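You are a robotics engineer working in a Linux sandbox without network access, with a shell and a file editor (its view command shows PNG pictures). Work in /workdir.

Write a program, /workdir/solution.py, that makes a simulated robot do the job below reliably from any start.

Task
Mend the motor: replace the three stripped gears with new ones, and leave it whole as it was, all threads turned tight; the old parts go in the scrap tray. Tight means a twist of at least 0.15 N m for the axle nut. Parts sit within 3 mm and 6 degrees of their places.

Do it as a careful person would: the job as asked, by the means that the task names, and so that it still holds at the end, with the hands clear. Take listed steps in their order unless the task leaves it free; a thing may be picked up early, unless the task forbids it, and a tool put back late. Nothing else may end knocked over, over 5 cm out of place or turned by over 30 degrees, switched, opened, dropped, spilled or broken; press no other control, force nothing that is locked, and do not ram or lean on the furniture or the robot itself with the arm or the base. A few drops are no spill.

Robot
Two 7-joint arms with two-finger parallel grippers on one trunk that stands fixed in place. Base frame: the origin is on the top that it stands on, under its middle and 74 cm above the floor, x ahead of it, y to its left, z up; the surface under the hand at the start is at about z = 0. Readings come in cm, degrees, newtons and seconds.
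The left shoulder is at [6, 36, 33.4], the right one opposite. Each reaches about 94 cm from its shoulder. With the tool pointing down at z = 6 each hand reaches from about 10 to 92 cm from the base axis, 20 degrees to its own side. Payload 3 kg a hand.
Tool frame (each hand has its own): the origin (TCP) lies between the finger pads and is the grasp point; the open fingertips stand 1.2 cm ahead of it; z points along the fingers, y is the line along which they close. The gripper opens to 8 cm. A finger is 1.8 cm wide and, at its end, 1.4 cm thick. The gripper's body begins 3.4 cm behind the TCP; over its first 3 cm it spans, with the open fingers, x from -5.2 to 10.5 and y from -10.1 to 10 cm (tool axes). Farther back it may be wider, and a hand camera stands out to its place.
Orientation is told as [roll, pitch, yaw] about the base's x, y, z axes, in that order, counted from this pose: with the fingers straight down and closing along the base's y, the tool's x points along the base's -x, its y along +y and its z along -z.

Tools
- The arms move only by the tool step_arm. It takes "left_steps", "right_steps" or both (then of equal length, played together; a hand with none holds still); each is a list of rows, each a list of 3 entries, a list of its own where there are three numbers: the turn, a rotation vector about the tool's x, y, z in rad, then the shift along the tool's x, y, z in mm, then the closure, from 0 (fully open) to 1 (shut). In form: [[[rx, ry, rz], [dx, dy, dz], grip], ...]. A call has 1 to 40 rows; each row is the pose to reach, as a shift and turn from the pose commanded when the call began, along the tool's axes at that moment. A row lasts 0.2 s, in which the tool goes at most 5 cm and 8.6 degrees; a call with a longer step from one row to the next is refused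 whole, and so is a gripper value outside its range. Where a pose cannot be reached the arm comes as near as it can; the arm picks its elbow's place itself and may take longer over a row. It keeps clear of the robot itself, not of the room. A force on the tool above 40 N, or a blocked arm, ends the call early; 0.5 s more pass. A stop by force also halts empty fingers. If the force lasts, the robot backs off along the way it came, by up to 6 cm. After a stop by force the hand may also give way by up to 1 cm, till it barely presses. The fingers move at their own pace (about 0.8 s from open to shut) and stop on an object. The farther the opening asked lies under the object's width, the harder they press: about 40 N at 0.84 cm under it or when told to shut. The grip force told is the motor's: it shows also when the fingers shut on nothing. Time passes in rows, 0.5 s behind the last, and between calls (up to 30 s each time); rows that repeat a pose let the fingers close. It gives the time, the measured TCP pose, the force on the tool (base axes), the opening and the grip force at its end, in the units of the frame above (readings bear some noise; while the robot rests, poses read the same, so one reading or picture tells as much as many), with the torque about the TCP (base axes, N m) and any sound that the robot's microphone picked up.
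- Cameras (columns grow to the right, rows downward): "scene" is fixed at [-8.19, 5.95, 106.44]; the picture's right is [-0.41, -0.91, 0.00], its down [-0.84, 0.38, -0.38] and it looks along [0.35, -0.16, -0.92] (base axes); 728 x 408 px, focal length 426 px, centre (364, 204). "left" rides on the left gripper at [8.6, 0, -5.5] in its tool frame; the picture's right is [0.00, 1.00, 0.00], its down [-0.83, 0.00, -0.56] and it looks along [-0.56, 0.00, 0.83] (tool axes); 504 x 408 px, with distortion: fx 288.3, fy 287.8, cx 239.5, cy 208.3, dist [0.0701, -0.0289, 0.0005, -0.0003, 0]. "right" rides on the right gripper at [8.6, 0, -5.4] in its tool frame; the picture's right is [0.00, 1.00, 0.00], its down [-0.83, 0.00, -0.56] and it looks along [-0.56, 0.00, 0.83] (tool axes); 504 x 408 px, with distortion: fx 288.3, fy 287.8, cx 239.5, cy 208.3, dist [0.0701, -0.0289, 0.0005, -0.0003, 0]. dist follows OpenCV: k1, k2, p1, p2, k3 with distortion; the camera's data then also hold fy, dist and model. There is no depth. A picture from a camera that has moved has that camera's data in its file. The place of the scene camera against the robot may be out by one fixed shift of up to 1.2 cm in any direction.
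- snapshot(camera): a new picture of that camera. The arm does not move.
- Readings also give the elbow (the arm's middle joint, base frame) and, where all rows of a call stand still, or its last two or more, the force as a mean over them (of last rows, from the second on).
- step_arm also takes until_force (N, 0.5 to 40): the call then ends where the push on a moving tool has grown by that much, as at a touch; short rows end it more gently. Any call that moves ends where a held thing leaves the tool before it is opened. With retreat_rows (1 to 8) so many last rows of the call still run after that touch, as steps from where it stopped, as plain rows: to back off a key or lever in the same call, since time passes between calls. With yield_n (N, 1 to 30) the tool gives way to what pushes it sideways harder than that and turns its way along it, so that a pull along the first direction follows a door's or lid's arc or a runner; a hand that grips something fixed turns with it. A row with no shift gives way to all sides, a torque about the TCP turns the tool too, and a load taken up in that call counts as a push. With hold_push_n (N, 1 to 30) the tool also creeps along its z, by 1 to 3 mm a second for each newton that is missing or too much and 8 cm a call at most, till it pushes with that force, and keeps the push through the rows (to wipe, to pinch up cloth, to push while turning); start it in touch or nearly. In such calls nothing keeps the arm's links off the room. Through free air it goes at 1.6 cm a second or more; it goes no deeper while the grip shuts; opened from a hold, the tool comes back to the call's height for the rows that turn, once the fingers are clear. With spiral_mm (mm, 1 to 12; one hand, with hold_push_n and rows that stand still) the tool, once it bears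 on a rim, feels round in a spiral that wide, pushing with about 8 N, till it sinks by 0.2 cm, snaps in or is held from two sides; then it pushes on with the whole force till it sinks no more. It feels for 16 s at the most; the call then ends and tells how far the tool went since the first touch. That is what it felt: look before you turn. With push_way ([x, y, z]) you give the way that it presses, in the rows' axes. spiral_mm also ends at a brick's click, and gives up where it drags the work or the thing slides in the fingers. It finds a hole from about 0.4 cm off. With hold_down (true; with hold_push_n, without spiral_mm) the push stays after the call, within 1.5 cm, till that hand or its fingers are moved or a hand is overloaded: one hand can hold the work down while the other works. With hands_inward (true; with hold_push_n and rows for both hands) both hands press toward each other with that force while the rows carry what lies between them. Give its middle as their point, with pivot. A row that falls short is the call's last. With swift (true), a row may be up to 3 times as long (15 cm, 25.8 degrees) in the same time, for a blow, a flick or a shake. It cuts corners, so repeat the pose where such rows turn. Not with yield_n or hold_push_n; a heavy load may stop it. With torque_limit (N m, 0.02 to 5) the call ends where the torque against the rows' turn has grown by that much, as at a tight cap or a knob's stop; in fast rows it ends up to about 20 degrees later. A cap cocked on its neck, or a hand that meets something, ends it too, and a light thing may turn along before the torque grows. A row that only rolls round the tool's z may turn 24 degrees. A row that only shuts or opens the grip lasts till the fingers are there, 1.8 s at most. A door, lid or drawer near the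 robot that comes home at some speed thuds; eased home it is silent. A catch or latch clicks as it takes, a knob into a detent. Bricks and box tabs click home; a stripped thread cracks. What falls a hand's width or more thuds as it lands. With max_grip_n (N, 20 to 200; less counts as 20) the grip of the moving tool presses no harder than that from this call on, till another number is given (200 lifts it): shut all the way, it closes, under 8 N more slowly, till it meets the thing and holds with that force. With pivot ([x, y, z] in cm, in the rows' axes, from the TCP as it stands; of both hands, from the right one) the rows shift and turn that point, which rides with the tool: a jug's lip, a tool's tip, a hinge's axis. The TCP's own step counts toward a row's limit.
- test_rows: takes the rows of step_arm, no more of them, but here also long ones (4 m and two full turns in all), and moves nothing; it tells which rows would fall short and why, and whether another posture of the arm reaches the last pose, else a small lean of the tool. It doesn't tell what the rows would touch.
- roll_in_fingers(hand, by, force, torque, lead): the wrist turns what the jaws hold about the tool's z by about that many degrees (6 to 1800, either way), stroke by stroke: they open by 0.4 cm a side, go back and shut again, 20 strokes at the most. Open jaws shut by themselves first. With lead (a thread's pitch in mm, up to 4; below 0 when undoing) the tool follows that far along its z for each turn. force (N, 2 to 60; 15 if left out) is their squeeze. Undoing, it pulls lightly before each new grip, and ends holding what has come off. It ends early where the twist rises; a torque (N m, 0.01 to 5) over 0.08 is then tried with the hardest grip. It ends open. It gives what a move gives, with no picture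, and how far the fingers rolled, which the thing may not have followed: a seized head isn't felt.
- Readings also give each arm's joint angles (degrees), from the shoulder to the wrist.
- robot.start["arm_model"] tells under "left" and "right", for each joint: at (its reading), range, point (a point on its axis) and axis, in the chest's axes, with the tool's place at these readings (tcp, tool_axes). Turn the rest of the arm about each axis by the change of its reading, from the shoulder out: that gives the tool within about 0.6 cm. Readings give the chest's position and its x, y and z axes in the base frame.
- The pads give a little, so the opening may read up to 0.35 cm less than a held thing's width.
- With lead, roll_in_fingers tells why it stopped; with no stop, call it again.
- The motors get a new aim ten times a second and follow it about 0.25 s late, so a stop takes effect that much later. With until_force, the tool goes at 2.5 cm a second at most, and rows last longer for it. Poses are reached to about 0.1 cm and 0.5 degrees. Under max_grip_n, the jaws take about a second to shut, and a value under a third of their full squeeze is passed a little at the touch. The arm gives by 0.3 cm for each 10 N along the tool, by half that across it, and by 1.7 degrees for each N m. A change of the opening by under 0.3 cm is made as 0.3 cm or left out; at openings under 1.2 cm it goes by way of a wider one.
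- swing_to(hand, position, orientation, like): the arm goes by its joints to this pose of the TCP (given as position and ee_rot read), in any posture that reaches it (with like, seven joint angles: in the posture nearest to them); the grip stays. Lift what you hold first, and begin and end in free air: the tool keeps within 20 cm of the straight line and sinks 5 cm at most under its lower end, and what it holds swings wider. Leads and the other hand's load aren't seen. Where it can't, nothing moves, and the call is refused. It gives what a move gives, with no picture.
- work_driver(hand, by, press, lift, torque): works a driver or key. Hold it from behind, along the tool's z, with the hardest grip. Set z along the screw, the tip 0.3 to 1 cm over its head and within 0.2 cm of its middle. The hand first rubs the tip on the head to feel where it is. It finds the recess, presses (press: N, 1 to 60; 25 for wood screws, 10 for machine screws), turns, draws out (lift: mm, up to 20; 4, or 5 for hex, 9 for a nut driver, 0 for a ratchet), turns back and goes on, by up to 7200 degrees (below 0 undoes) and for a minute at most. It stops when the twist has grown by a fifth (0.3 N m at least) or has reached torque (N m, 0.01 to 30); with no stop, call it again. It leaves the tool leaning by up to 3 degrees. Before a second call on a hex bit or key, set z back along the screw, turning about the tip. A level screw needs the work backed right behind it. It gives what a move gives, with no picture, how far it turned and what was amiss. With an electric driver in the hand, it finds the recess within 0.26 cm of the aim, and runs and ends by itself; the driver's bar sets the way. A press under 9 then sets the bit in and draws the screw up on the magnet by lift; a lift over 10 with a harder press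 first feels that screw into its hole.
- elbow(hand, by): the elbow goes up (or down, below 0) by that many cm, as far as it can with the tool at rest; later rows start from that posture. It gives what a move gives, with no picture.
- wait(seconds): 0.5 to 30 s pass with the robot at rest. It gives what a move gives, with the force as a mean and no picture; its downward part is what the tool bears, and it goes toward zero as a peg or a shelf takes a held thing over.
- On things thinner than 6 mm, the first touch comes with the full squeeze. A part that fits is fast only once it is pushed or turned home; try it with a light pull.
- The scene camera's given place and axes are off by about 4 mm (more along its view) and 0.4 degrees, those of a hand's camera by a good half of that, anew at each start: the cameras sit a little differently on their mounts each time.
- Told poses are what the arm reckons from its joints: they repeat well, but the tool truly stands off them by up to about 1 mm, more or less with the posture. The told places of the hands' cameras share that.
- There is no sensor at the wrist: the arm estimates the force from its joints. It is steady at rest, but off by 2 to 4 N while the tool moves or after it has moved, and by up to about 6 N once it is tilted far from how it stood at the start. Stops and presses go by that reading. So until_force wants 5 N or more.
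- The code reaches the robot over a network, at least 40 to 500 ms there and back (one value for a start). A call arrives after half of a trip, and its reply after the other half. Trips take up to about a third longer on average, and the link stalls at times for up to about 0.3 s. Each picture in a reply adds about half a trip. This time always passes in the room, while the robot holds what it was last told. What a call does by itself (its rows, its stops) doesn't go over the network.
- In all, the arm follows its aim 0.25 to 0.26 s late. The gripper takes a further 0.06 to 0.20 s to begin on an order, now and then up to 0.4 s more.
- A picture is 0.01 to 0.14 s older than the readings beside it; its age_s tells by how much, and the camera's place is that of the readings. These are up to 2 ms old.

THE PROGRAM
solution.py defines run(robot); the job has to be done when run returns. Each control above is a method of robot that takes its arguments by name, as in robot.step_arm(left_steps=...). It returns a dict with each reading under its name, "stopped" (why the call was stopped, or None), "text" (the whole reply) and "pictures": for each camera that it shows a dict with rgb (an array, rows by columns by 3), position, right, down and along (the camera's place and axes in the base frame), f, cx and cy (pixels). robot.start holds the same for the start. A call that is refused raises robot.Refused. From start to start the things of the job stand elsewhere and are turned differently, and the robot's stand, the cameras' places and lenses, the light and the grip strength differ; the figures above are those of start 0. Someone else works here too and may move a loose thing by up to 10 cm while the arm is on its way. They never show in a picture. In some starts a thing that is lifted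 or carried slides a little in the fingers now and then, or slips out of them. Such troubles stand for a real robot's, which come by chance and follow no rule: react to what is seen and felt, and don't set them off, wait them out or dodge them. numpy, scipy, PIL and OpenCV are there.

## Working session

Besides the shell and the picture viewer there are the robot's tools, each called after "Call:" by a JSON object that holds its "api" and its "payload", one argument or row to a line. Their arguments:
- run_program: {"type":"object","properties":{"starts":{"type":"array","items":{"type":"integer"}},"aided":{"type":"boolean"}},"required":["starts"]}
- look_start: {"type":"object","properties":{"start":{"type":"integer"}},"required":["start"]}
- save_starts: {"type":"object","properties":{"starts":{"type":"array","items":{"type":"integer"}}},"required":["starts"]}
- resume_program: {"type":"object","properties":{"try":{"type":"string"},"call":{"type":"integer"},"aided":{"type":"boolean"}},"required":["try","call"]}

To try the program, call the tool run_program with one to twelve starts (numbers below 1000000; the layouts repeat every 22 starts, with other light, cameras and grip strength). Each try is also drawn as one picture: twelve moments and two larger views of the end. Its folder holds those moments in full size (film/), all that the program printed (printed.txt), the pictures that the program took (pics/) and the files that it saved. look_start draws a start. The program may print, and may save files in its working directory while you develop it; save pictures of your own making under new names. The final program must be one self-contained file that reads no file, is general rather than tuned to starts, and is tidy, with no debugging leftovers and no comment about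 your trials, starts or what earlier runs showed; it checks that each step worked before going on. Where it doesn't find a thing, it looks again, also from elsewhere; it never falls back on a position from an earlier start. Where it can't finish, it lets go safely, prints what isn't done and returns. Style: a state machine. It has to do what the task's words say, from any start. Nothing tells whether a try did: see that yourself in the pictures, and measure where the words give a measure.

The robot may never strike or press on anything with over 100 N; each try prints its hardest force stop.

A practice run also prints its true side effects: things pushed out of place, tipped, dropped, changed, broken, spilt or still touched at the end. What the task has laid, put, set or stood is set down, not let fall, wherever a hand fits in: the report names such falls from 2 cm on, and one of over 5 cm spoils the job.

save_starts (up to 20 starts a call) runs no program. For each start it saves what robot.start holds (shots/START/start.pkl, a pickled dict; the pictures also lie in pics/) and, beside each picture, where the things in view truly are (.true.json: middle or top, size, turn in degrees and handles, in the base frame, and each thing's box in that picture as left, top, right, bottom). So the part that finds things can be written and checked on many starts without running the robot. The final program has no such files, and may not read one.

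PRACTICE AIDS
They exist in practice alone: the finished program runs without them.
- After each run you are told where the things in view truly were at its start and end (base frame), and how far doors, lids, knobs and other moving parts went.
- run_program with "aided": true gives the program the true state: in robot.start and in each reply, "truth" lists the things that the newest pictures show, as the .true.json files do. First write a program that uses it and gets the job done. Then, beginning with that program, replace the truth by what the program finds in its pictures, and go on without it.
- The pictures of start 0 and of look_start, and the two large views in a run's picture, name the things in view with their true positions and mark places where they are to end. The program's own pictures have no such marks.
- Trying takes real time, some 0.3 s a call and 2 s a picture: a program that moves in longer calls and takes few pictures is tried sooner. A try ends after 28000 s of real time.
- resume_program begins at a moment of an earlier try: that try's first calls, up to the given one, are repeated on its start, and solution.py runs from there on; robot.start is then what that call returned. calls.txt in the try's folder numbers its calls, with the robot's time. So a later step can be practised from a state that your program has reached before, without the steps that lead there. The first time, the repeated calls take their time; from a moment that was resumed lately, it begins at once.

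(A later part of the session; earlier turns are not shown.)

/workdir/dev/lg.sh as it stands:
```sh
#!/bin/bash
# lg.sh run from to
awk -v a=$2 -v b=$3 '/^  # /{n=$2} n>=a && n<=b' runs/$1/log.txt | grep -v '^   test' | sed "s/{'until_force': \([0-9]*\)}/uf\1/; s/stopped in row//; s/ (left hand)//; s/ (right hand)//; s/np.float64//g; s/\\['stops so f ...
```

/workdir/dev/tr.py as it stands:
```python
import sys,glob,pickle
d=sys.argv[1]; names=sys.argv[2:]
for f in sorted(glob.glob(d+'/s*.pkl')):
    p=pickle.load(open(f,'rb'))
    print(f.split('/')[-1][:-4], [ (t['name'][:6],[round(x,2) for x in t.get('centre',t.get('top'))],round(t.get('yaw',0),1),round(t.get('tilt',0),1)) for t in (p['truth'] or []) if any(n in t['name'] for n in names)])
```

```bash
cd /workdir && dev/lg.sh 027_start156 120 156; grep -c test runs/027_start156/log.txt; echo; awk '/^  # /{n=$2} n>=150 && n<=156' runs/027_start162/log.txt | cut -c1-200 | head -20; grep SURVEY runs/027*/log.txt | cut -c1-260
```

```text
  # 121 392.0 r720   [22.9,10.61,5.22] [-0.2,0.1,-89.7] [3.6,-1.3,-0.8] 4.22 [50.3,6.4,4.1,170.8,-6.1,3.0,-29.2]  
  # 122 394.4 r724  uf7 [22.87,10.62,2.73] [-0.2,0.1,-90.1] [2.4,-0.9,-0.3] 4.22 [55.0,13.5,-1.0,169.2,-8.2,-2.5,-28.0]  
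  # 123 397.2 r728  uf6 [22.88,10.67,1.78] [-0.2,-0.3,-90.1] [2.7,-1.0,0.1] 4.22 [55.1,16.3,-1.2,168.7,-8.1,-5.2,-28.2] STOP  11: touch 
  # 124 398.2 r729   [22.88,10.68,1.77] [-0.2,-0.3,-90.1] [2.1,-1.0,0.2] 5.42 [55.0,16.3,-1.2,168.7,-8.1,-5.2,-28.2]  
  # 125 399.6 r730   [22.86,10.59,7.74] [-0.3,-0.4,-90.1] [1.4,0.0,-1.2] 5.42 [42.7,-1.1,14.8,172.3,4.6,8.5,-37.2]  
   pic s022_scrap_stripped (call 126)
STATE move_done stripped gear
STATE next_move stripped gear
STATE reach_into_motor stripped gear
  # 128 403.4 r734   [16.7,-10.99,19.24] [0.2,0.0,-60.4] [2.8,0.4,-0.9] 5.42 [41.3,1.7,35.8,140.0,-1.8,38.7,18.1]  
STATE grasp stripped gear
  # 129 405.0 r735   [16.61,-11.04,11.86] [-0.3,0.0,-60.4] [2.1,-1.5,0.1] 5.42 [43.6,13.6,31.8,140.7,-14.4,28.4,27.1]  
  # 130 407.2 r737  uf7 [16.69,-10.97,9.71] [0.1,0.1,-60.4] [1.3,-2.0,0.2] 5.42 [45.7,16.9,29.0,140.3,-18.9,26.2,30.4]  
  # 131 409.2 r740   [16.69,-10.97,9.7] [0.1,0.1,-60.4] [1.3,-2.4,0.0] 4.22 [45.7,17.0,29.0,140.3,-18.9,26.2,30.4]  
STATE lift stripped gear
  # 132 410.8 r743   [16.68,-10.98,12.21] [0.1,0.1,-60.4] [1.5,-1.7,-1.5] 4.22 [43.6,12.9,31.9,140.7,-14.2,29.2,27.0]  
  # 133 412.4 r746   [16.67,-10.91,18.82] [0.1,0.2,-60.3] [1.9,-1.6,-0.4] 4.22 [41.1,2.2,36.0,140.2,-2.2,38.2,18.5]  
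STATE carry stripped gear
   pic s023_carry_stripped (call 134)
  . HELD [ 0.01 -0.05 -1.4  -0.1  -0.1   0.03] [ 0.07  0.   -1.4  -0.1  -0.1   0.64]
STATE scrap stripped gear
  # 136 417.4 r757   [21.89,17.13,16.6] [0.3,24.2,-89.8] [3.5,0.1,-1.0] 4.22 [36.5,-25.8,24.5,169.3,-3.3,54.9,-30.6]  
   pic s024_scrap_stripped (call 137)
  # 138 419.9 r761   [21.98,17.08,5.94] [-0.2,23.9,-90.4] [2.3,-0.5,-1.2] 4.22 [25.6,2.1,27.5,167.9,-28.3,33.1,-10.2]  
  # 139 422.1 r764  uf7 [21.88,17.17,3.52] [0.2,23.6,-89.8] [2.1,-1.6,-0.2] 4.22 [25.8,9.2,23.9,166.1,-39.5,30.2,-1.1]  
  # 140 424.9 r768  uf6 [21.9,17.24,2.48] [0.2,24.0,-89.7] [2.4,-1.3,0.0] 4.22 [26.7,12.3,22.0,164.8,-43.8,29.9,2.3] STOP  11: touch 
  # 141 425.9 r769   [21.91,17.23,2.47] [-0.2,24.4,-89.9] [2.1,-1.0,-1.0] 5.42 [26.6,12.5,22.3,164.6,-43.0,30.4,1.6]  
  # 142 427.3 r770   [21.92,17.21,8.53] [-0.2,24.3,-89.9] [2.6,-2.7,-1.4] 5.42 [27.0,-5.7,29.5,169.4,-17.1,37.4,-18.3]  
   pic s025_scrap_stripped (call 143)
STATE move_done stripped gear
STATE next_move stripped gear
STATE reach_into_motor stripped gear
  # 145 433.0 r778   [17.5,-1.13,19.08] [-0.1,3.9,24.1] [2.5,-1.8,-1.5] 5.42 [26.1,-19.0,48.9,156.2,29.1,39.6,74.5]  
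  # 146 434.6 r779   [16.74,-5.14,19.2] [0.3,-0.1,49.9] [2.4,-0.8,0.0] 5.42 [15.0,-14.6,62.5,149.7,20.7,39.3,110.2]  
STATE grasp stripped gear
  # 147 436.4 r780   [16.65,-5.17,11.94] [0.1,0.2,49.3] [1.8,-1.5,-0.1] 5.42 [-35.7,-11.2,115.3,150.9,23.9,26.2,107.6]  
  # 148 438.6 r782  uf7 [16.75,-5.16,9.68] [0.0,-0.3,49.8] [1.5,-1.6,-0.7] 5.42 [-42.8,-16.4,124.2,149.7,33.3,24.7,101.5]  
  # 149 440.2 r784   [16.68,-5.12,9.67] [0.0,0.0,49.7] [-0.5,1.3,0.4] 4.21 [-43.0,-16.2,124.5,149.9,33.8,24.5,101.0]  
STATE lift stripped gear
  # 150 441.8 r786   [16.66,-5.18,12.12] [-0.2,0.0,49.8] [1.7,-0.9,-2.0] 4.21 [-29.9,-13.5,110.2,150.6,28.2,27.4,105.1]  
  # 151 443.4 r788   [16.69,-5.13,18.75] [-0.2,0.1,49.8] [1.7,0.2,-2.7] 4.21 [4.1,-21.3,74.5,149.3,32.1,41.1,102.0]  
STATE carry stripped gear
   pic s026_carry_stripped (call 152)
  . HELD [-0.02 -0.03 -1.37  0.    0.    9.93] [ 0.07  0.   -1.37 -0.   -0.   10.34]
STATE scrap stripped gear
scrap: no way leads there
STATE recover stripped gear
   pic s027_recover_stripped (call 153)
  # 154 445.1 r792   [16.68,-5.17,19.06] [-0.2,0.0,49.8] [1.2,0.3,-1.8] 4.21 [4.9,-21.9,73.6,149.2,32.3,41.9,101.8]  
STATE carry stripped gear
   pic s028_carry_stripped (call 155)
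  . HELD [ 0.07  0.   -1.37 -0.   -0.   10.34] [ 0.04 -0.   -1.37 -0.    0.   10.37]
STATE scrap stripped gear
scrap: no way leads there
STATE recover stripped gear
   pic s029_recover_stripped (call 156)
0

  # 150 441.7 r786   [16.6,4.95,11.93] [-0.1,0.1,49.8] [0.2,-0.7,0.6] 5.42 [40.4,-10.6,35.8,168.7,17.9,20.7,108.8]  
  # 151 444.0 r788  {'until_force': 7} [16.7,4.89,9.64] [0.3,-0.2,49.8] [-0.2,-3.2,0.9] 5.42 [35.7,-4.0,38.0,168.3,9.4,15.4,114.4]  
  # 152 445.6 r790   [16.67,4.93,9.64] [0.2,-0.1,49.8] [-0.5,-1.7,0.5] 4.21 [35.9,-4.1,38.0,168.5,9.8,15.2,114.1]  
STATE lift stripped gear
  # 153 447.2 r792   [16.66,4.86,12.15] [0.2,-0.1,49.8] [-0.3,-1.1,-0.5] 4.21 [40.0,-11.1,36.1,168.3,17.8,21.9,108.7]  
  # 154 448.9 r794   [16.66,4.92,18.86] [0.2,-0.1,49.9] [0.8,-2.1,-1.1] 4.21 [44.3,-26.9,31.6,166.8,22.2,39.0,105.2]  
STATE carry stripped gear
   pic s026_carry_stripped (call 155)
  . HELD [-0.01  0.01 -1.34 -0.18  0.13 10.  ] [ 0.02 -0.02 -1.34 -0.18  0.13  9.94]
STATE scrap stripped gear
   test: left hand would fall short: row 3, 4, 5 (row 3: joint 2, 4 at its end (1 is at the shoulder); short by 4.9 cm and 23.0 degrees; no clear posture reach
   test: left hand would fall short: row 3, 4, 5 (row 3: the arm would meet the robot's body; short by 3.5 cm and 16.0 degrees; no clear posture reaches the la
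   test: left hand would fall short: row 3, 4, 5 (row 3: the arm would meet the robot's body; short by 3.1 cm and 13.0 degrees; no clear posture reaches the la
   test: left hand would fall short: row 3, 4, 5 (row 3: joint 2, 4 at its end (1 is at the shoulder); short by 14.3 cm and 16.0 degrees; another posture of th
   test: left hand would fall short: row 3, 4, 5 (row 3: the arm would meet the robot's body; short by 10.5 cm and 11.0 degrees; another posture of the arm rea
   test: left hand would fall short: row 3, 4, 5 (row 3: the arm would meet the robot's body; short by 7.8 cm and 6.0 degrees; another posture of the arm reach
   test: left hand would fall short: row 3, 4, 5 (row 3: joint 2, 4 at its end (1 is at the shoulder); short by 13.4 cm and 63.0 degrees; no clear posture reac
   test: left hand would fall short: row 3, 4, 5 (row 3: joint 2, 4 at its end (1 is at the shoulder); short by 7.6 cm and 34.0 degrees; no clear posture reach
   test: left hand would fall short: row 3, 4, 5 (row 3: joint 2, 4 at its end (1 is at the shoulder); short by 5.8 cm and 24.0 degrees; no clear posture reach
   test: left hand would fall short: row 3, 4, 5 (row 3: joint 2, 4 at its end (1 is at the shoulder); short by 13.1 cm and 58.0 degrees; no clear posture reac
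runs/027_start155/log.txt:  . SURVEY [15.01 -7.98  5.    0.   -0.03 10.02] [ 0.1  -0.13 -0.28 -0.04  0.   -0.09] [21.43 12.49 -0.   -0.01  0.01 86.47] [34.81 -8.15 -0.   -0.   -0.04  0.87] [40. 24.]
runs/027_start156/log.txt:  . SURVEY [14.98 -8.07  5.   -0.02  0.03  9.97] [ 0.34  0.14 -0.05 -0.2   0.03  0.23] [ 22.26  14.93  -0.     0.01  -0.01 -81.55] [34.22 -6.75 -0.   -0.01 -0.02 -2.85] [48. 30.]
runs/027_start157/log.txt:  . SURVEY [15.01  2.1   5.    0.06 -0.02 10.09] [ 0.06  0.15 -0.41 -0.16  0.17  0.05] [19.97 27.21 -0.   -0.01 -0.01 81.93] [34.69  0.14 -0.    0.02  0.03 14.44] [38. 34.]
runs/027_start158/log.txt:  . SURVEY [15.05  2.06  5.    0.06  0.04 10.4 ] [-0.29 -0.23 -0.11  0.16 -0.14 -0.32] [24.8  22.56 -0.   -0.01  0.01 79.79] [35.1   2.79  0.   -0.01 -0.06  0.23] [46. 40.]
runs/027_start159/log.txt:  . SURVEY [15.08 -7.91  5.    0.05 -0.02 10.36] [-0.24  0.02  0.39 -0.05  0.16 -0.16] [ 23.33  17.48  -0.     0.01  -0.01 -87.24] [35.79 -5.89  0.   -0.02 -0.05  4.51] [40. 26.]
runs/027_start160/log.txt:  . SURVEY [14.95 -8.    5.    0.    0.01  9.89] [ 0.09  0.05 -0.38  0.07  0.08  0.01] [20.58 18.13 -0.   -0.02  0.   72.69] [34.86 -8.33 -0.   -0.   -0.03 -0.66] [42. 26.]
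runs/027_start161/log.txt:  . SURVEY [14.93 -8.01  5.    0.    0.03  9.94] [ 0.12  0.24  0.17 -0.2   0.06 -0.04] [18.08 17.39 -0.   -0.02 -0.   64.87] [33.66 -6.13  0.    0.02 -0.07 -0.58] [48. 30.]
runs/027_start162/log.txt:  . SURVEY [14.96  2.02  5.    0.03  0.02 10.18] [-0.2   0.1   0.21 -0.07 -0.   -0.16] [24.48 27.05  0.    0.01  0.   79.85] [35.71  5.7   0.    0.02 -0.05 -1.43] [48. 40.]
runs/027_start163/log.txt:  . SURVEY [15.01 -8.01  5.   -0.01  0.02 10.04] [ 0.12  0.24  0.26 -0.08  0.15 -0.02] [22.38 15.51 -0.   -0.01 -0.01 82.14] [33.1  -7.29  0.    0.   -0.07  1.83] [42. 26.]
```

```bash
cd /workdir && dev/lg.sh 027_start155 274 304; echo; dev/lg.sh 027_start158 335 365
```

```text
  # 274 647.1 r1017   [50.14,36.11,3.86] [-0.1,-0.1,-75.0] [-0.7,1.5,1.0] 2.05 [-12.8,20.9,9.8,146.3,-14.4,13.6,-64.6]  
  # 275 648.1 r1019   [50.13,36.07,6.3] [-0.1,-0.1,-75.0] [-0.4,0.7,1.7] 2.05 [-15.0,16.5,12.6,147.4,-11.8,16.9,-66.7]  
STATE carry spacer
   pic s050_carry_spacer (call 276)
  . HELD [ 0.    0.   -1.36  0.12 -0.07 75.  ] [ 0.05 -0.02 -1.36  0.12 -0.07 75.  ]
STATE fit spacer
  # 278 654.0 r1029   [24.54,8.47,19.02] [0.0,-0.3,-105.1] [-0.8,1.9,1.0] 2.05 [21.3,-29.1,40.7,165.9,29.6,40.7,-70.1]  
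  # 279 656.4 r1031   [15.1,-7.99,19.05] [-0.1,0.3,-120.2] [0.5,2.9,1.2] 2.05 [15.0,-7.2,64.2,145.9,10.4,38.0,-49.4]  
   pic s051_fit_spacer (call 280)
  . HELD [ 0.05 -0.02 -1.36  0.12 -0.07 75.  ] [ 0.04 -0.03 -1.36  0.12 -0.07 75.01]
  # 281 657.5 r1034   [15.01,-7.9,18.48] [0.1,-0.1,-120.2] [1.0,2.5,0.7] 2.05 [14.7,-6.3,64.6,146.6,9.6,36.3,-48.7]  
  # 282 658.6 r1035   [15.08,-7.91,17.63] [-0.4,-0.4,-119.6] [-1.0,3.3,0.5] 2.05 [13.4,-3.6,65.4,146.8,6.7,34.8,-46.3]  
  # 283 661.2 r1041  uf7 [15.05,-7.96,16.61] [0.0,-0.2,-120.1] [-1.5,2.3,1.0] 2.05 [12.5,-0.2,65.9,147.1,0.5,32.8,-42.1]  
  # 284 663.6 r1047  uf8 [15.04,-7.99,15.31] [0.0,-0.2,-120.1] [-0.7,2.0,1.6] 2.05 [13.2,4.4,64.2,147.2,-7.6,31.0,-36.3] STOP  9: touch 
  # 285 664.6 r1050  uf8 [15.04,-8.0,15.31] [0.0,-0.2,-120.1] [-0.9,1.5,0.7] 2.05 [13.2,4.4,64.2,147.2,-7.6,31.0,-36.3] STOP  2: touch 
  # 286 665.7 r1052  uf8 [15.04,-8.0,15.3] [0.0,-0.2,-120.1] [-1.3,0.8,0.7] 2.05 [13.1,4.4,64.2,147.1,-7.6,31.0,-36.2] STOP  3: touch 
fit: it does not go home
STATE recover spacer
   pic s052_recover_spacer (call 287)
  # 288 667.2 r1057   [15.1,-8.0,19.09] [-0.3,0.1,-120.0] [0.1,2.3,2.0] 2.05 [14.7,-7.3,64.5,145.9,10.9,38.1,-49.7]  
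STATE carry spacer
   pic s053_carry_spacer (call 289)
  . HELD [ 0.04 -0.03 -1.36  0.12 -0.07 75.01] [ 0.03 -0.03 -1.36  0.12 -0.07 75.05]
STATE fit spacer
  # 291 670.9 r1062   [15.06,-8.04,19.04] [-0.2,0.2,180.0] [-1.5,2.5,0.4] 2.05 [22.8,-5.6,56.3,146.0,7.3,37.5,-106.9]  
   pic s054_fit_spacer (call 292)
  . HELD [ 0.03 -0.03 -1.36  0.12 -0.07 75.05] [ 0.04 -0.04 -1.36  0.11 -0.07 75.06]
  # 293 671.9 r1064   [15.05,-7.95,18.49] [0.3,-0.3,-180.0] [-1.9,2.1,1.3] 2.05 [22.8,-4.8,56.2,146.6,7.5,36.1,-107.2]  
  # 294 673.1 r1066   [15.03,-8.06,17.67] [-0.2,-0.3,179.9] [-1.2,1.0,1.0] 2.05 [22.0,-2.4,56.7,146.4,3.8,35.3,-104.5]  
  # 295 675.5 r1070  uf7 [15.01,-8.07,17.14] [-0.2,0.2,-180.0] [-1.0,1.1,1.4] 2.05 [21.8,-1.1,56.8,146.6,1.2,34.2,-102.3] STOP  9: touch 
SPIRAL spacer [-0.04 -0.06 -0.12 -0.1   0.29  0.  ]
  # 296 679.8 r1083  {'hold_push_n': 8, 'spiral_mm': 4} [15.01,-7.98,14.35] [0.1,0.5,-179.9] [-2.0,1.9,2.3] 2.05 [22.6,5.9,54.5,147.2,-10.6,29.6,-93.7] STOP  3: it sank a
  # 297 680.5 r1085  uf8 [15.02,-8.0,14.36] [0.1,0.0,-179.9] [-2.6,2.6,5.1] 2.05 [22.4,6.0,54.7,147.1,-9.9,29.7,-94.4]  
  . FIT spacer [-0.03  0.01  0.    0.2   0.09  0.1 ]
  # 298 681.5 r1087   [15.02,-8.02,14.24] [0.1,0.0,-179.9] [-2.5,1.4,1.4] 3.35 [22.5,6.3,54.5,147.1,-10.4,29.6,-94.0]  
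  # 299 682.9 r1088   [15.04,-8.05,19.12] [0.1,0.0,-179.9] [-1.5,0.9,0.2] 3.35 [22.5,-6.1,56.6,146.2,8.4,37.3,-107.5]  
STATE check_seat spacer
   pic s055_check_seat_spacer (call 300)
  . SEAT spacer [ 0.   -0.03 -0.    0.    0.    0.  ]
STATE move_done spacer
STATE next_move axle nut
STATE reach_for_loose_part axle nut
  # 302 688.4 r1094   [52.05,29.97,7.52] [-0.2,0.2,-68.2] [-0.7,1.0,2.6] 3.35 [-22.2,18.5,26.2,142.9,-21.9,22.2,-45.0]  
   pic s056_reach_for_loose_part_axle (call 303)
STATE grasp axle nut
  # 304 689.9 r1097   [51.96,30.02,3.73] [0.1,0.0,-67.3] [0.4,0.8,0.9] 3.35 [-17.2,24.5,19.7,141.4,-28.4,17.3,-39.1]  

  # 335 824.1 r1238   [55.96,47.86,3.85] [0.1,0.1,-30.0] [-0.2,0.7,0.0] 2.1 [15.8,30.5,-25.2,131.4,32.0,23.8,-66.0]  
  # 336 825.3 r1240   [56.0,47.86,6.34] [0.1,0.1,-30.0] [-1.6,1.0,-1.7] 2.1 [18.1,26.9,-28.1,132.5,28.6,26.2,-63.5]  
STATE carry spacer
   pic s067_carry_spacer (call 337)
  . HELD [-0.03 -0.01 -1.39 -0.14 -0.04 30.  ] [ 0.03  0.02 -1.39 -0.14 -0.04 30.  ]
STATE fit spacer
  # 339 831.6 r1249   [32.45,21.47,22.12] [0.0,0.3,-81.8] [1.4,1.5,-0.7] 2.1 [45.1,-37.1,-19.4,169.7,-16.2,47.2,-41.2]  
  # 340 835.0 r1254   [15.09,2.06,19.17] [0.2,-0.2,-119.8] [1.5,0.6,0.4] 2.1 [77.4,-20.2,-2.7,163.9,-1.6,36.0,-43.6]  
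   pic s068_fit_spacer (call 341)
  . HELD [ 0.03  0.02 -1.39 -0.14 -0.04 30.  ] [ 0.02  0.02 -1.39 -0.14 -0.04 30.01]
  # 342 836.5 r1256   [15.1,2.03,18.51] [0.0,0.3,-120.3] [1.3,0.8,-0.3] 2.1 [77.4,-18.7,-2.7,163.7,-1.8,35.2,-43.9]  
  # 343 837.9 r1257   [15.03,2.15,17.65] [0.2,-0.1,-119.8] [2.0,0.3,0.5] 2.1 [77.4,-17.6,-2.6,164.6,-1.5,32.8,-43.6]  
  # 344 840.8 r1263  uf7 [14.97,2.0,16.7] [0.0,0.2,-119.8] [0.2,0.7,0.3] 2.1 [77.4,-15.5,-2.4,164.4,-1.5,31.3,-43.5]  
  # 345 842.7 r1267  uf8 [14.98,2.01,16.06] [0.0,0.2,-119.8] [-0.1,0.5,1.0] 2.1 [77.3,-14.3,-2.4,164.6,-1.4,29.9,-43.6] STOP  6: touch 
  # 346 844.8 r1273  uf8 [14.98,2.02,15.37] [0.0,0.0,-120.3] [1.2,0.0,2.4] 2.1 [77.4,-12.9,-2.5,164.8,-1.1,28.1,-44.4] STOP  7: touch 
  # 347 846.1 r1277  uf8 [14.96,2.05,15.39] [0.5,0.2,-120.4] [-0.5,-1.2,1.4] 2.1 [77.0,-13.1,-2.0,165.0,-1.9,27.9,-43.6] STOP  3: touch 
fit: it does not go home
STATE recover spacer
   pic s069_recover_spacer (call 348)
  # 349 848.1 r1283   [15.09,2.14,19.08] [0.4,0.2,-120.3] [0.5,1.0,-0.5] 2.1 [76.7,-20.1,-1.8,163.9,-1.8,36.0,-43.8]  
STATE carry spacer
   pic s070_carry_spacer (call 350)
  . HELD [ 0.02  0.02 -1.39 -0.14 -0.04 30.01] [ 0.02  0.02 -1.39 -0.14 -0.04 29.97]
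STATE fit spacer
  # 352 852.4 r1289   [15.03,2.07,19.09] [0.0,0.1,-179.7] [-0.7,0.6,0.6] 2.1 [85.5,-20.3,-11.7,163.7,-6.9,36.4,-99.6]  
   pic s071_fit_spacer (call 353)
  . HELD [ 0.02  0.02 -1.39 -0.14 -0.04 29.97] [ 0.02  0.03 -1.39 -0.14 -0.04 30.01]
  # 354 853.9 r1292   [15.04,2.08,18.46] [0.0,0.1,179.9] [0.6,0.0,0.2] 2.1 [85.6,-19.1,-11.8,163.9,-6.9,35.1,-100.1]  
  # 355 855.1 r1294   [15.03,2.03,17.71] [0.0,0.1,179.8] [1.2,0.6,0.6] 2.1 [85.7,-17.8,-11.9,164.1,-6.7,33.4,-100.3]  
  # 356 857.3 r1296  uf7 [15.09,2.04,17.3] [0.0,0.1,179.8] [1.6,0.0,1.6] 2.1 [85.6,-16.9,-12.0,164.3,-6.6,32.5,-100.5] STOP  7: touch 
SPIRAL spacer [ 0.03 -0.05  0.01 -0.1  -0.01 -0.2 ]
  # 357 862.4 r1308  {'hold_push_n': 8, 'spiral_mm': 4} [14.92,1.99,14.38] [-0.1,0.0,179.9] [-1.1,1.7,4.9] 2.1 [86.1,-11.1,-12.1,164.8,-5.4,26.2,-101.1] STOP  3: it sank 
  # 358 863.4 r1311  uf8 [14.94,2.01,14.38] [0.5,0.0,179.8] [-3.6,-2.5,4.1] 2.1 [86.2,-11.3,-12.3,165.3,-5.2,25.4,-101.4]  
  . FIT spacer [-0.12 -0.08 -0.01  0.4  -0.11 -0.2 ]
  # 359 865.0 r1314   [14.92,2.02,14.37] [0.4,0.0,179.9] [-0.2,-0.4,1.6] 3.39 [86.1,-11.2,-12.2,165.2,-5.2,25.6,-101.3]  
  # 360 866.6 r1316   [15.02,2.12,19.12] [0.4,0.1,179.9] [1.5,-0.9,-1.7] 3.39 [84.8,-20.6,-11.0,164.1,-6.5,35.9,-100.5]  
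STATE check_seat spacer
   pic s072_check_seat_spacer (call 361)
  . SEAT spacer [ 0.   -0.02  0.12  0.    0.    0.  ]
STATE move_done spacer
STATE next_move axle nut
STATE reach_for_loose_part axle nut
  # 363 873.2 r1323   [57.78,40.07,28.24] [0.1,0.2,-59.4] [1.6,0.9,-0.3] 3.39 [34.7,-2.0,-38.9,128.2,-1.9,53.4,-62.5]  
  # 364 875.4 r1325   [59.93,41.93,7.49] [-0.1,-0.4,-53.2] [0.9,0.0,-0.7] 3.39 [24.5,28.5,-28.8,127.2,27.9,30.1,-79.0]  
   pic s073_reach_for_loose_part_axle (call 365)
STATE grasp axle nut
```

```bash
cd /workdir && dev/lg.sh 027_start159 220 375 150 | grep -v '^STATE\|pic' | sed 's/\[[-0-9.]*,[-0-9.]*,[-0-9.]*,[-0-9.]*,[-0-9.]*,[-0-9.]*,[-0-9.]*\]//; s/ r[0-9]* / /'
```

```text
  # 222 568.8   [53.97,44.18,10.56] [-0.4,40.2,39.1] [-1.2,2.3,0.6] 4.2   
  # 223 569.6   [54.13,44.22,8.07] [0.3,40.1,39.5] [-2.0,2.1,-0.4] 4.2   
  # 225 571.6   [54.11,44.22,4.11] [0.3,39.7,39.5] [-1.6,2.3,0.9] 4.2   
  # 226 573.8  uf7 [54.11,44.22,1.85] [-0.2,40.2,39.2] [-2.7,3.0,-0.8] 4.2   
  # 227 575.0   [54.11,44.22,1.85] [-0.2,40.2,39.2] [-2.6,2.9,-0.6] 0.0   
grasp: the part has left the fingers
  # 229 576.4   [54.11,44.23,1.85] [-0.2,40.2,39.2] [-2.6,2.8,-0.6] 3.8   
  # 230 578.6   [54.13,44.24,9.56] [-0.3,40.2,39.1] [-1.6,0.5,0.1] 3.8   
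  # 232 582.7   [53.5,44.12,22.0] [0.1,-0.2,0.2] [0.6,1.5,-0.4] 7.94   
  # 235 592.4   [57.2,52.63,7.38] [-0.1,0.1,59.7] [-0.3,1.2,1.0] 7.94   
  # 238 595.9   [57.79,52.59,7.41] [0.0,-0.1,120.3] [-0.5,1.4,-0.7] 7.94   
  . EXAMINE [57.52 53.05  0.7 ] 0.8153875341830819 [  57.56   52.94    0.08   -0.53    0.11 -137.16]
FOUND [  57.56   52.94    0.08    0.      0.   -137.16]
  # 241 606.6   [57.73,52.67,8.03] [-0.2,28.1,-18.4] [-1.2,1.3,0.8] 4.26   
  # 242 609.3   [57.52,52.85,7.96] [-0.2,40.1,-77.1] [0.5,-0.7,-0.4] 4.26   
  # 244 612.6   [57.57,52.83,4.27] [0.3,40.0,-77.0] [-0.5,-1.3,-0.5] 4.26   
  # 245 614.8  uf7 [57.57,52.9,2.01] [0.2,40.1,-77.0] [1.0,-0.8,-0.6] 4.26   
  # 246 616.6   [57.57,52.88,2.01] [0.2,40.0,-77.0] [0.8,-0.5,-0.4] 2.83   
  # 247 618.2   [57.6,52.84,4.47] [0.2,40.0,-77.0] [0.2,-0.9,-2.5] 2.83   
  # 248 619.2   [57.56,52.84,6.95] [0.2,40.0,-77.0] [1.5,0.2,-1.7] 2.83   
  . HELD [  1.19  -0.03  -1.52 -36.05 -18.65  66.04] [  1.14   0.01  -1.48 -36.37 -20.61  68.35]
  # 251 625.6   [33.15,24.72,22.65] [-1.8,40.7,-40.4] [0.4,0.4,-1.1] 2.83   
  # 252 629.6   [15.38,-7.87,19.56] [-3.6,40.9,-3.0] [-1.7,-0.4,0.3] 2.83   
  . HELD [  1.14   0.01  -1.48 -36.37 -20.61  68.35] [  1.2    0.05  -1.43 -36.51 -20.33  68.76]
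  # 254 631.0   [15.17,-7.8,18.9] [-3.6,40.9,-3.4] [-0.8,0.8,-0.9] 2.83   
  # 255 632.0   [15.13,-7.9,18.21] [-3.0,41.2,-3.1] [0.0,0.9,-0.5] 2.83   
  # 256 634.9  uf7 [15.07,-7.92,17.16] [-3.5,40.8,-3.9] [-1.6,1.4,-0.6] 2.83   
  # 257 641.0  uf8 [15.09,-7.9,12.18] [-3.2,40.8,-3.1] [-0.7,1.6,-1.6] 2.83  STOP  28: touch 
TWIST retaining plate 2 [-0.03 -0.03  0.71  0.2  -0.17  0.37]
  # 258 642.0   [15.15,-7.89,12.37] [-3.6,41.3,-1.7] [-2.5,-1.4,-2.6] 2.83   
  # 259 643.5  uf8 [15.14,-7.91,12.15] [-3.3,40.8,-1.5] [-0.7,0.5,-1.1] 2.83  STOP  4: touch 
TWIST retaining plate -2 [ 0.02 -0.04  0.68  0.1  -0.17  1.97]
  # 260 644.6   [15.11,-7.88,12.46] [-3.7,40.8,-5.4] [-0.2,-3.3,-1.4] 2.83   
  # 261 646.0  uf8 [15.14,-7.9,12.25] [-3.2,41.2,-5.1] [0.5,-1.9,-0.1] 2.83  STOP  4: touch 
TWIST retaining plate 4 [ 0.02 -0.03  0.78  0.2   0.23 -1.63]
  # 262 647.0   [15.13,-7.89,12.41] [-3.7,41.1,0.0] [-1.6,-7.3,-3.3] 2.83   
  # 263 648.5  uf8 [15.15,-7.89,12.29] [-3.5,40.8,0.6] [0.8,-3.4,0.3] 2.83  STOP  4: touch 
TWIST retaining plate -4 [ 0.03 -0.02  0.82 -0.1  -0.17  4.07]
  # 264 649.8   [15.13,-7.89,12.52] [-3.4,41.0,-7.6] [0.3,-7.7,-1.3] 2.83   
  # 265 651.3  uf8 [15.12,-7.89,12.26] [-3.2,41.0,-7.6] [0.1,-2.8,0.6] 2.83  STOP  5: touch 
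fit: it does not go home
  # 267 653.7   [15.09,-7.65,19.57] [-3.2,41.1,-7.6] [0.0,0.9,0.3] 2.83   
  # 268 654.6 elbow {'by': 15} [15.1,-7.66,19.57] [-3.2,41.1,-7.6] [-0.4,1.0,0.1] 2.83   ['left hand out of
  . HELD [  1.2    0.05  -1.43 -36.51 -20.33  68.76] [  1.16   0.04  -1.46 -36.85 -19.63  69.75]
  # 274 657.9   [15.13,-7.85,19.6] [-3.4,40.9,-4.6] [-0.9,0.8,-0.4] 2.83   
  . HELD [  1.16   0.04  -1.46 -36.85 -19.63  69.75] [  1.16   0.03  -1.46 -36.87 -19.59  69.82]
  # 276 659.3   [15.18,-7.98,18.92] [-3.4,40.9,-4.6] [-0.8,1.6,-0.2] 2.83   
  # 277 660.3   [15.15,-7.84,18.18] [-3.4,40.9,-4.6] [-1.0,1.4,-0.5] 2.83   
  # 278 663.1  uf7 [15.15,-7.85,17.15] [-3.4,40.9,-4.6] [-0.4,1.8,-0.9] 2.83   
  # 279 669.9  uf8 [15.16,-7.9,11.58] [-3.4,40.9,-5.0] [-1.3,1.0,1.6] 2.83  STOP  29: touch 
  . FIT retaining plate [-0.   -0.04  0.12 -0.01 -0.07 -0.3 ]
  # 280 671.4   [15.15,-7.9,11.57] [-3.4,40.9,-5.0] [-1.1,1.2,0.7] 3.74   
  # 281 673.2   [15.15,-7.82,19.19] [-3.3,40.9,-5.0] [-1.0,0.8,-0.1] 3.74   
  # 283 675.7   [15.16,-7.91,20.21] [-0.3,0.3,-4.9] [-0.2,-0.2,0.5] 3.74   
  . SEAT retaining plate [-0.   -0.03 -0.    0.   -0.   -0.56]
  # 286 681.2   [39.86,25.97,14.03] [-0.2,0.2,-61.8] [-0.9,0.5,-0.1] 4.85   
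  # 288 683.8   [39.88,26.02,10.08] [0.3,-0.2,-61.2] [-0.5,0.5,-0.3] 4.85   
  # 289 686.0  uf7 [39.91,25.88,7.91] [0.3,0.1,-61.6] [-0.2,0.8,1.6] 4.85   
  # 290 687.5   [39.88,25.87,7.88] [-0.1,0.1,-61.5] [-1.5,0.8,-0.6] 3.38   
  # 291 689.9   [39.87,25.91,10.45] [0.0,0.1,-61.6] [-0.5,-0.1,-5.4] 3.38   
  # 292 690.9   [39.9,25.92,12.85] [0.0,0.1,-61.6] [-0.4,0.3,-5.0] 3.38   
  . HELD [ -0.08   0.05  -7.88  -0.14  -0.04 130.35] [ -0.07   0.    -7.88  -0.18  -0.06 110.46]
  # 295 697.4   [19.18,-2.39,28.57] [-0.1,0.0,-93.6] [0.2,1.4,-5.6] 3.38   
  # 296 699.8   [15.07,-7.92,25.58] [-0.4,0.2,-100.2] [-1.5,0.1,-4.7] 3.38   
  . HELD [ -0.07   0.    -7.88  -0.18  -0.06 110.46] [ -0.07  -0.03  -7.88  -0.2   -0.04 110.32]
  # 298 702.6   [15.22,-7.98,19.04] [0.3,0.3,-100.1] [-0.1,1.7,-4.4] 3.38   
  # 299 703.8   [15.04,-7.92,18.17] [-0.1,0.0,-99.7] [-0.4,-0.1,-4.5] 3.38   
  # 300 706.5  uf7 [15.08,-8.03,17.19] [-0.5,0.4,-100.1] [-3.2,2.9,-4.0] 3.38   
  # 301 708.2  uf8 [15.11,-8.04,16.55] [-0.4,0.2,-100.0] [-1.9,0.8,-5.0] 3.38  STOP  6: touch 
TWIST hub shell 1 [-0.   -0.03  3.67 -0.29  0.02 -0.04]
  # 302 709.3   [15.08,-8.04,16.69] [0.1,0.6,-99.2] [-3.4,3.5,-6.3] 3.38   
  # 303 710.6  uf8 [15.06,-8.04,16.52] [0.2,0.5,-99.2] [-0.7,2.5,-5.0] 3.38  STOP  3: touch 
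TWIST hub shell -1 [-0.05 -0.03  3.64  0.31  0.32  0.76]
  # 304 711.6   [15.1,-8.01,16.75] [0.0,0.0,-100.7] [-4.6,1.8,-5.7] 3.38   
  # 305 713.1  uf8 [15.08,-8.02,16.28] [-0.2,0.0,-100.7] [-2.4,1.3,-6.0] 3.38  STOP  5: touch 
TWIST hub shell 2 [-0.03 -0.01  3.4  -0.09 -0.18 -0.74]
  # 306 714.1   [15.08,-8.01,16.44] [-0.3,0.2,-98.2] [-4.6,0.3,-7.3] 3.38   
  # 307 715.5  uf8 [15.11,-8.0,16.28] [-0.2,0.1,-98.1] [-2.1,1.8,-5.3] 3.38  STOP  4: touch 
TWIST hub shell -2 [-0.    0.01  3.4  -0.09 -0.08  1.86]
  # 308 716.5   [15.09,-8.01,16.39] [-0.4,0.3,-101.9] [-6.0,0.3,-7.4] 3.38   
  # 309 717.9  uf8 [15.1,-7.98,16.2] [-0.1,0.3,-101.9] [-5.4,0.5,-4.1] 3.38  STOP  4: touch 
fit: it does not go home
  # 311 720.8   [15.25,-7.99,25.6] [-0.1,0.3,-101.8] [-1.2,2.0,-5.1] 3.38   
  . HELD [ -0.07  -0.03  -7.88  -0.2   -0.04 110.32] [ -0.06  -0.03  -7.89  -0.23  -0.03 110.34]
  # 314 723.5   [15.1,-8.02,25.57] [-0.1,0.3,-100.0] [-0.3,0.4,-4.9] 3.38   
  . HELD [ -0.06  -0.03  -7.89  -0.23  -0.03 110.34] [ -0.06  -0.03  -7.89  -0.24  -0.03 110.42]
  # 316 726.1   [15.09,-8.02,18.9] [-0.1,0.3,-100.0] [0.2,0.8,-4.3] 3.38   
  # 317 727.1   [15.09,-8.03,18.27] [-0.1,0.3,-100.0] [0.2,0.1,-5.5] 3.38   
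  # 318 729.9  uf7 [15.1,-7.99,17.15] [-0.1,-0.1,-100.4] [-1.0,1.3,-5.2] 3.38   
  # 319 733.2  uf8 [15.07,-8.02,14.98] [-0.1,-0.1,-100.3] [-1.5,1.0,-5.2] 3.38  STOP  13: touch 
TWIST hub shell 1 [-0.04 -0.01  2.09  0.01 -0.32 -0.24]
  # 320 734.2   [15.09,-8.0,15.12] [0.1,0.3,-98.9] [-3.8,-0.7,-7.1] 3.38   
  # 321 735.5  uf8 [15.07,-8.0,14.91] [-0.1,0.3,-99.0] [-2.3,1.4,-5.2] 3.38  STOP  4: touch 
TWIST hub shell -1 [-0.04  0.01  2.02  0.01  0.08  1.06]
  # 322 736.6   [15.1,-7.98,15.08] [-0.2,0.4,-101.0] [-5.3,0.7,-6.9] 3.38   
  # 323 738.3  uf8 [15.07,-7.97,14.44] [-0.1,0.4,-100.9] [-1.3,1.1,-5.0] 3.38  STOP  6: touch 
TWIST hub shell 2 [-0.04  0.04  1.55  0.01  0.18 -0.84]
  # 324 739.4   [15.08,-7.99,14.6] [-0.1,0.3,-98.5] [-7.5,2.9,-6.8] 3.38   
  # 325 740.8  uf8 [15.07,-7.98,14.43] [0.0,0.2,-98.4] [-5.2,1.5,-4.9] 3.38  STOP  4: touch 
TWIST hub shell -2 [-0.04  0.03  1.54  0.11 -0.02  1.66]
  # 326 741.8   [15.08,-7.98,14.56] [-0.1,-0.1,-102.0] [-9.3,0.7,-8.1] 3.38   
  # 327 743.1  uf8 [15.08,-8.01,14.37] [-0.1,-0.1,-101.9] [-4.7,0.7,-5.7] 3.38  STOP  4: touch 
fit: it does not go home
  # 329 746.4   [15.35,-8.13,25.65] [-0.3,0.0,-101.8] [-0.1,0.4,-5.7] 3.38   
  . HELD [ -0.06  -0.03  -7.89  -0.24  -0.03 110.42] [-0.07 -0.05 -7.89 -0.16 -0.05 90.37]
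  # 332 749.4   [15.12,-8.0,25.56] [-0.1,0.2,-80.3] [-2.0,0.3,-4.9] 3.38   
  . HELD [-0.07 -0.05 -7.89 -0.16 -0.05 90.37] [-0.07 -0.02 -7.9  -0.17 -0.06 90.36]
  # 334 752.1   [15.2,-7.95,18.96] [-0.1,0.2,-79.8] [-0.2,0.7,-4.3] 3.38   
  # 335 753.1   [15.11,-8.06,18.22] [-0.1,0.2,-79.8] [-0.3,1.0,-4.3] 3.38   
  # 336 755.9  uf7 [15.09,-7.97,17.18] [-0.1,0.2,-79.8] [-0.7,0.6,-4.8] 3.38   
  # 337 760.9  uf8 [15.1,-7.99,12.93] [0.0,-0.2,-80.3] [-1.9,0.6,-2.4] 3.38   
  . FIT hub shell [-0.02  0.01  0.03  0.06 -0.37 -0.3 ]
  # 338 762.0   [15.15,-7.99,12.81] [0.5,0.0,-80.3] [-1.5,0.5,0.4] 4.58   
  # 339 763.6   [15.16,-8.03,19.08] [0.5,0.0,-80.3] [-0.3,1.5,-0.3] 4.58   
  . SEAT hub shell [ 0.    0.   -0.01  0.   -0.02 39.9 ]
  # 342 768.5   [15.1,-7.9,20.22] [-0.2,0.1,-79.8] [-0.5,1.6,-1.4] 4.58   
  . SEAT hub shell [ 0.02  0.   -0.01 -0.03 -0.02 39.94]
  # 345 775.6   [15.1,-7.88,20.17] [0.1,0.1,-160.3] [-0.8,1.3,0.0] 4.58   
  . SEAT hub shell [ 0.   -0.01 -0.03 -0.01  0.06 39.99]
  # 348 782.8   [15.06,-7.92,20.21] [-0.2,0.0,-39.7] [-0.4,-0.3,0.4] 4.58   
  . SEAT hub shell [-0.   -0.    0.02 -0.01 -0.06 39.85]
check_seat: it does not sit in its place
  # 351 788.0 elbow {'by': 15} [15.06,-7.92,20.21] [-0.2,0.0,-39.8] [-0.5,-0.4,0.3] 4.58   ['left hand out
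  # 353 792.5   [15.09,-7.93,19.18] [-0.2,0.0,-150.3] [0.6,0.4,-0.2] 4.58   
  # 354 793.7   [15.08,-7.91,15.14] [-0.3,0.0,-149.6] [-1.9,1.3,-0.9] 4.58   
  # 355 796.0  uf7 [15.07,-7.93,12.89] [0.2,0.1,-150.2] [-0.6,-0.2,-0.1] 4.58   
  # 356 797.0   [15.07,-7.93,12.9] [0.2,0.1,-150.2] [-0.6,-0.1,-0.1] 3.33   
  # 357 798.6   [15.09,-7.88,15.29] [0.3,0.1,-150.2] [-0.3,0.1,-6.4] 3.29   
  # 358 800.6   [15.1,-7.82,25.27] [0.2,0.1,-150.2] [-1.1,-0.2,-5.8] 3.29   
  . HELD [  -0.     -0.04   -7.88    0.27   -0.05 -159.59] [   0.01   -0.07   -7.88    0.25    0.01 -175.13]
  # 361 803.8   [15.13,-8.04,25.58] [0.1,0.1,-174.5] [-1.3,1.4,-5.4] 3.29   
  . HELD [   0.01   -0.07   -7.88    0.25    0.01 -175.13] [   0.02   -0.08   -7.89    0.25    0.01 -175.15]
  # 363 806.4   [15.06,-8.03,19.0] [0.5,0.0,-174.5] [-2.3,0.9,-5.7] 3.29   
  # 364 807.6   [15.15,-7.87,18.24] [0.5,0.0,-174.5] [-1.4,0.2,-4.7] 3.29   
  # 365 810.5  uf7 [15.07,-7.97,17.17] [0.1,-0.2,-174.5] [2.3,1.4,-4.4] 3.29   
  # 366 815.7  uf8 [15.1,-7.91,13.01] [0.3,0.4,-174.5] [1.1,0.4,-5.0] 3.29  STOP  22: touch 
  . FIT hub shell [-0.    0.05  0.12  0.05  0.36 -0.01]
  # 367 816.7   [15.1,-7.95,12.99] [0.3,0.4,-174.5] [-0.4,0.5,-0.4] 4.58   
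  # 368 818.3   [15.12,-7.97,19.14] [0.3,0.4,-174.5] [-0.8,0.9,0.0] 4.58   
  . SEAT hub shell [-0.    0.01  0.02 -0.    0.02 20.16]
  # 371 826.0   [15.08,-7.91,20.19] [-0.3,0.2,-79.9] [-1.0,0.9,0.3] 4.58   
  . SEAT hub shell [-0.02 -0.   -0.03 -0.04 -0.01 20.2 ]
  # 374 833.0   [15.06,-7.91,20.24] [0.0,0.2,-159.9] [-0.1,0.9,-0.1] 4.58   
  . SEAT hub shell [-0.01  0.03  0.02 -0.01  0.05 20.28]
```

```bash
cd /workdir && python dev/tr.py runs/027_start159 retaining | sed -n 38,56p | cut -c1-150; grep -h "SPIRAL" runs/02[3-7]*/log.txt | awk '{print $2}' | sort | uniq -c; grep -h "TWIST" runs/02[3-7]*/log.txt | awk '{print $2}' | sort | uniq -c; grep -h "FIT" runs/02[3-7]*/log.txt | awk '{print $3}' | sort | uniq -c
```

```text
s037_reach_for_loose_part_new []
s038_carry_new []
s039_fit_new []
s040_check_seat_new []
s041_reach_for_loose_part_retaining [('retain', [53.3, 43.5, 0.7], -51.0, 0)]
s042_recover_retaining []
s043_search_retaining [('retain', [57.0, 52.3, 0.7], -47.0, 0)]
s044_search_retaining [('retain', [57.0, 52.3, 0.7], -47.0, 0)]
s045_search_retaining [('retain', [57.0, 52.3, 0.7], -47.0, 0)]
s046_reach_for_loose_part_retaining [('retain', [57.0, 52.3, 0.7], -47.0, 0)]
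s047_carry_retaining [('retain', [57.0, 52.2, 5.7], -47.0, 0)]
s048_fit_retaining [('retain', [15.7, -8.7, 18.3], 29.0, 3)]
s049_recover_retaining [('retain', [15.4, -8.7, 11.0], 27.0, 1)]
s050_carry_retaining [('retain', [15.3, -8.5, 18.3], 26.0, 1)]
s051_fit_retaining [('retain', [15.4, -8.7, 18.4], 30.0, 1)]
s052_check_seat_retaining [('retain', [15.4, -8.7, 10.3], 29.0, 0)]
s053_reach_for_loose_part_hub []
s054_carry_hub []
s055_fit_hub []
      1 
      3 axle
      1 hub
     17 new
      3 spacer
      9 hub
      5 new
      4 retaining
     16 hub
     37 new
     12 retaining
      6 short
     12 spacer
```

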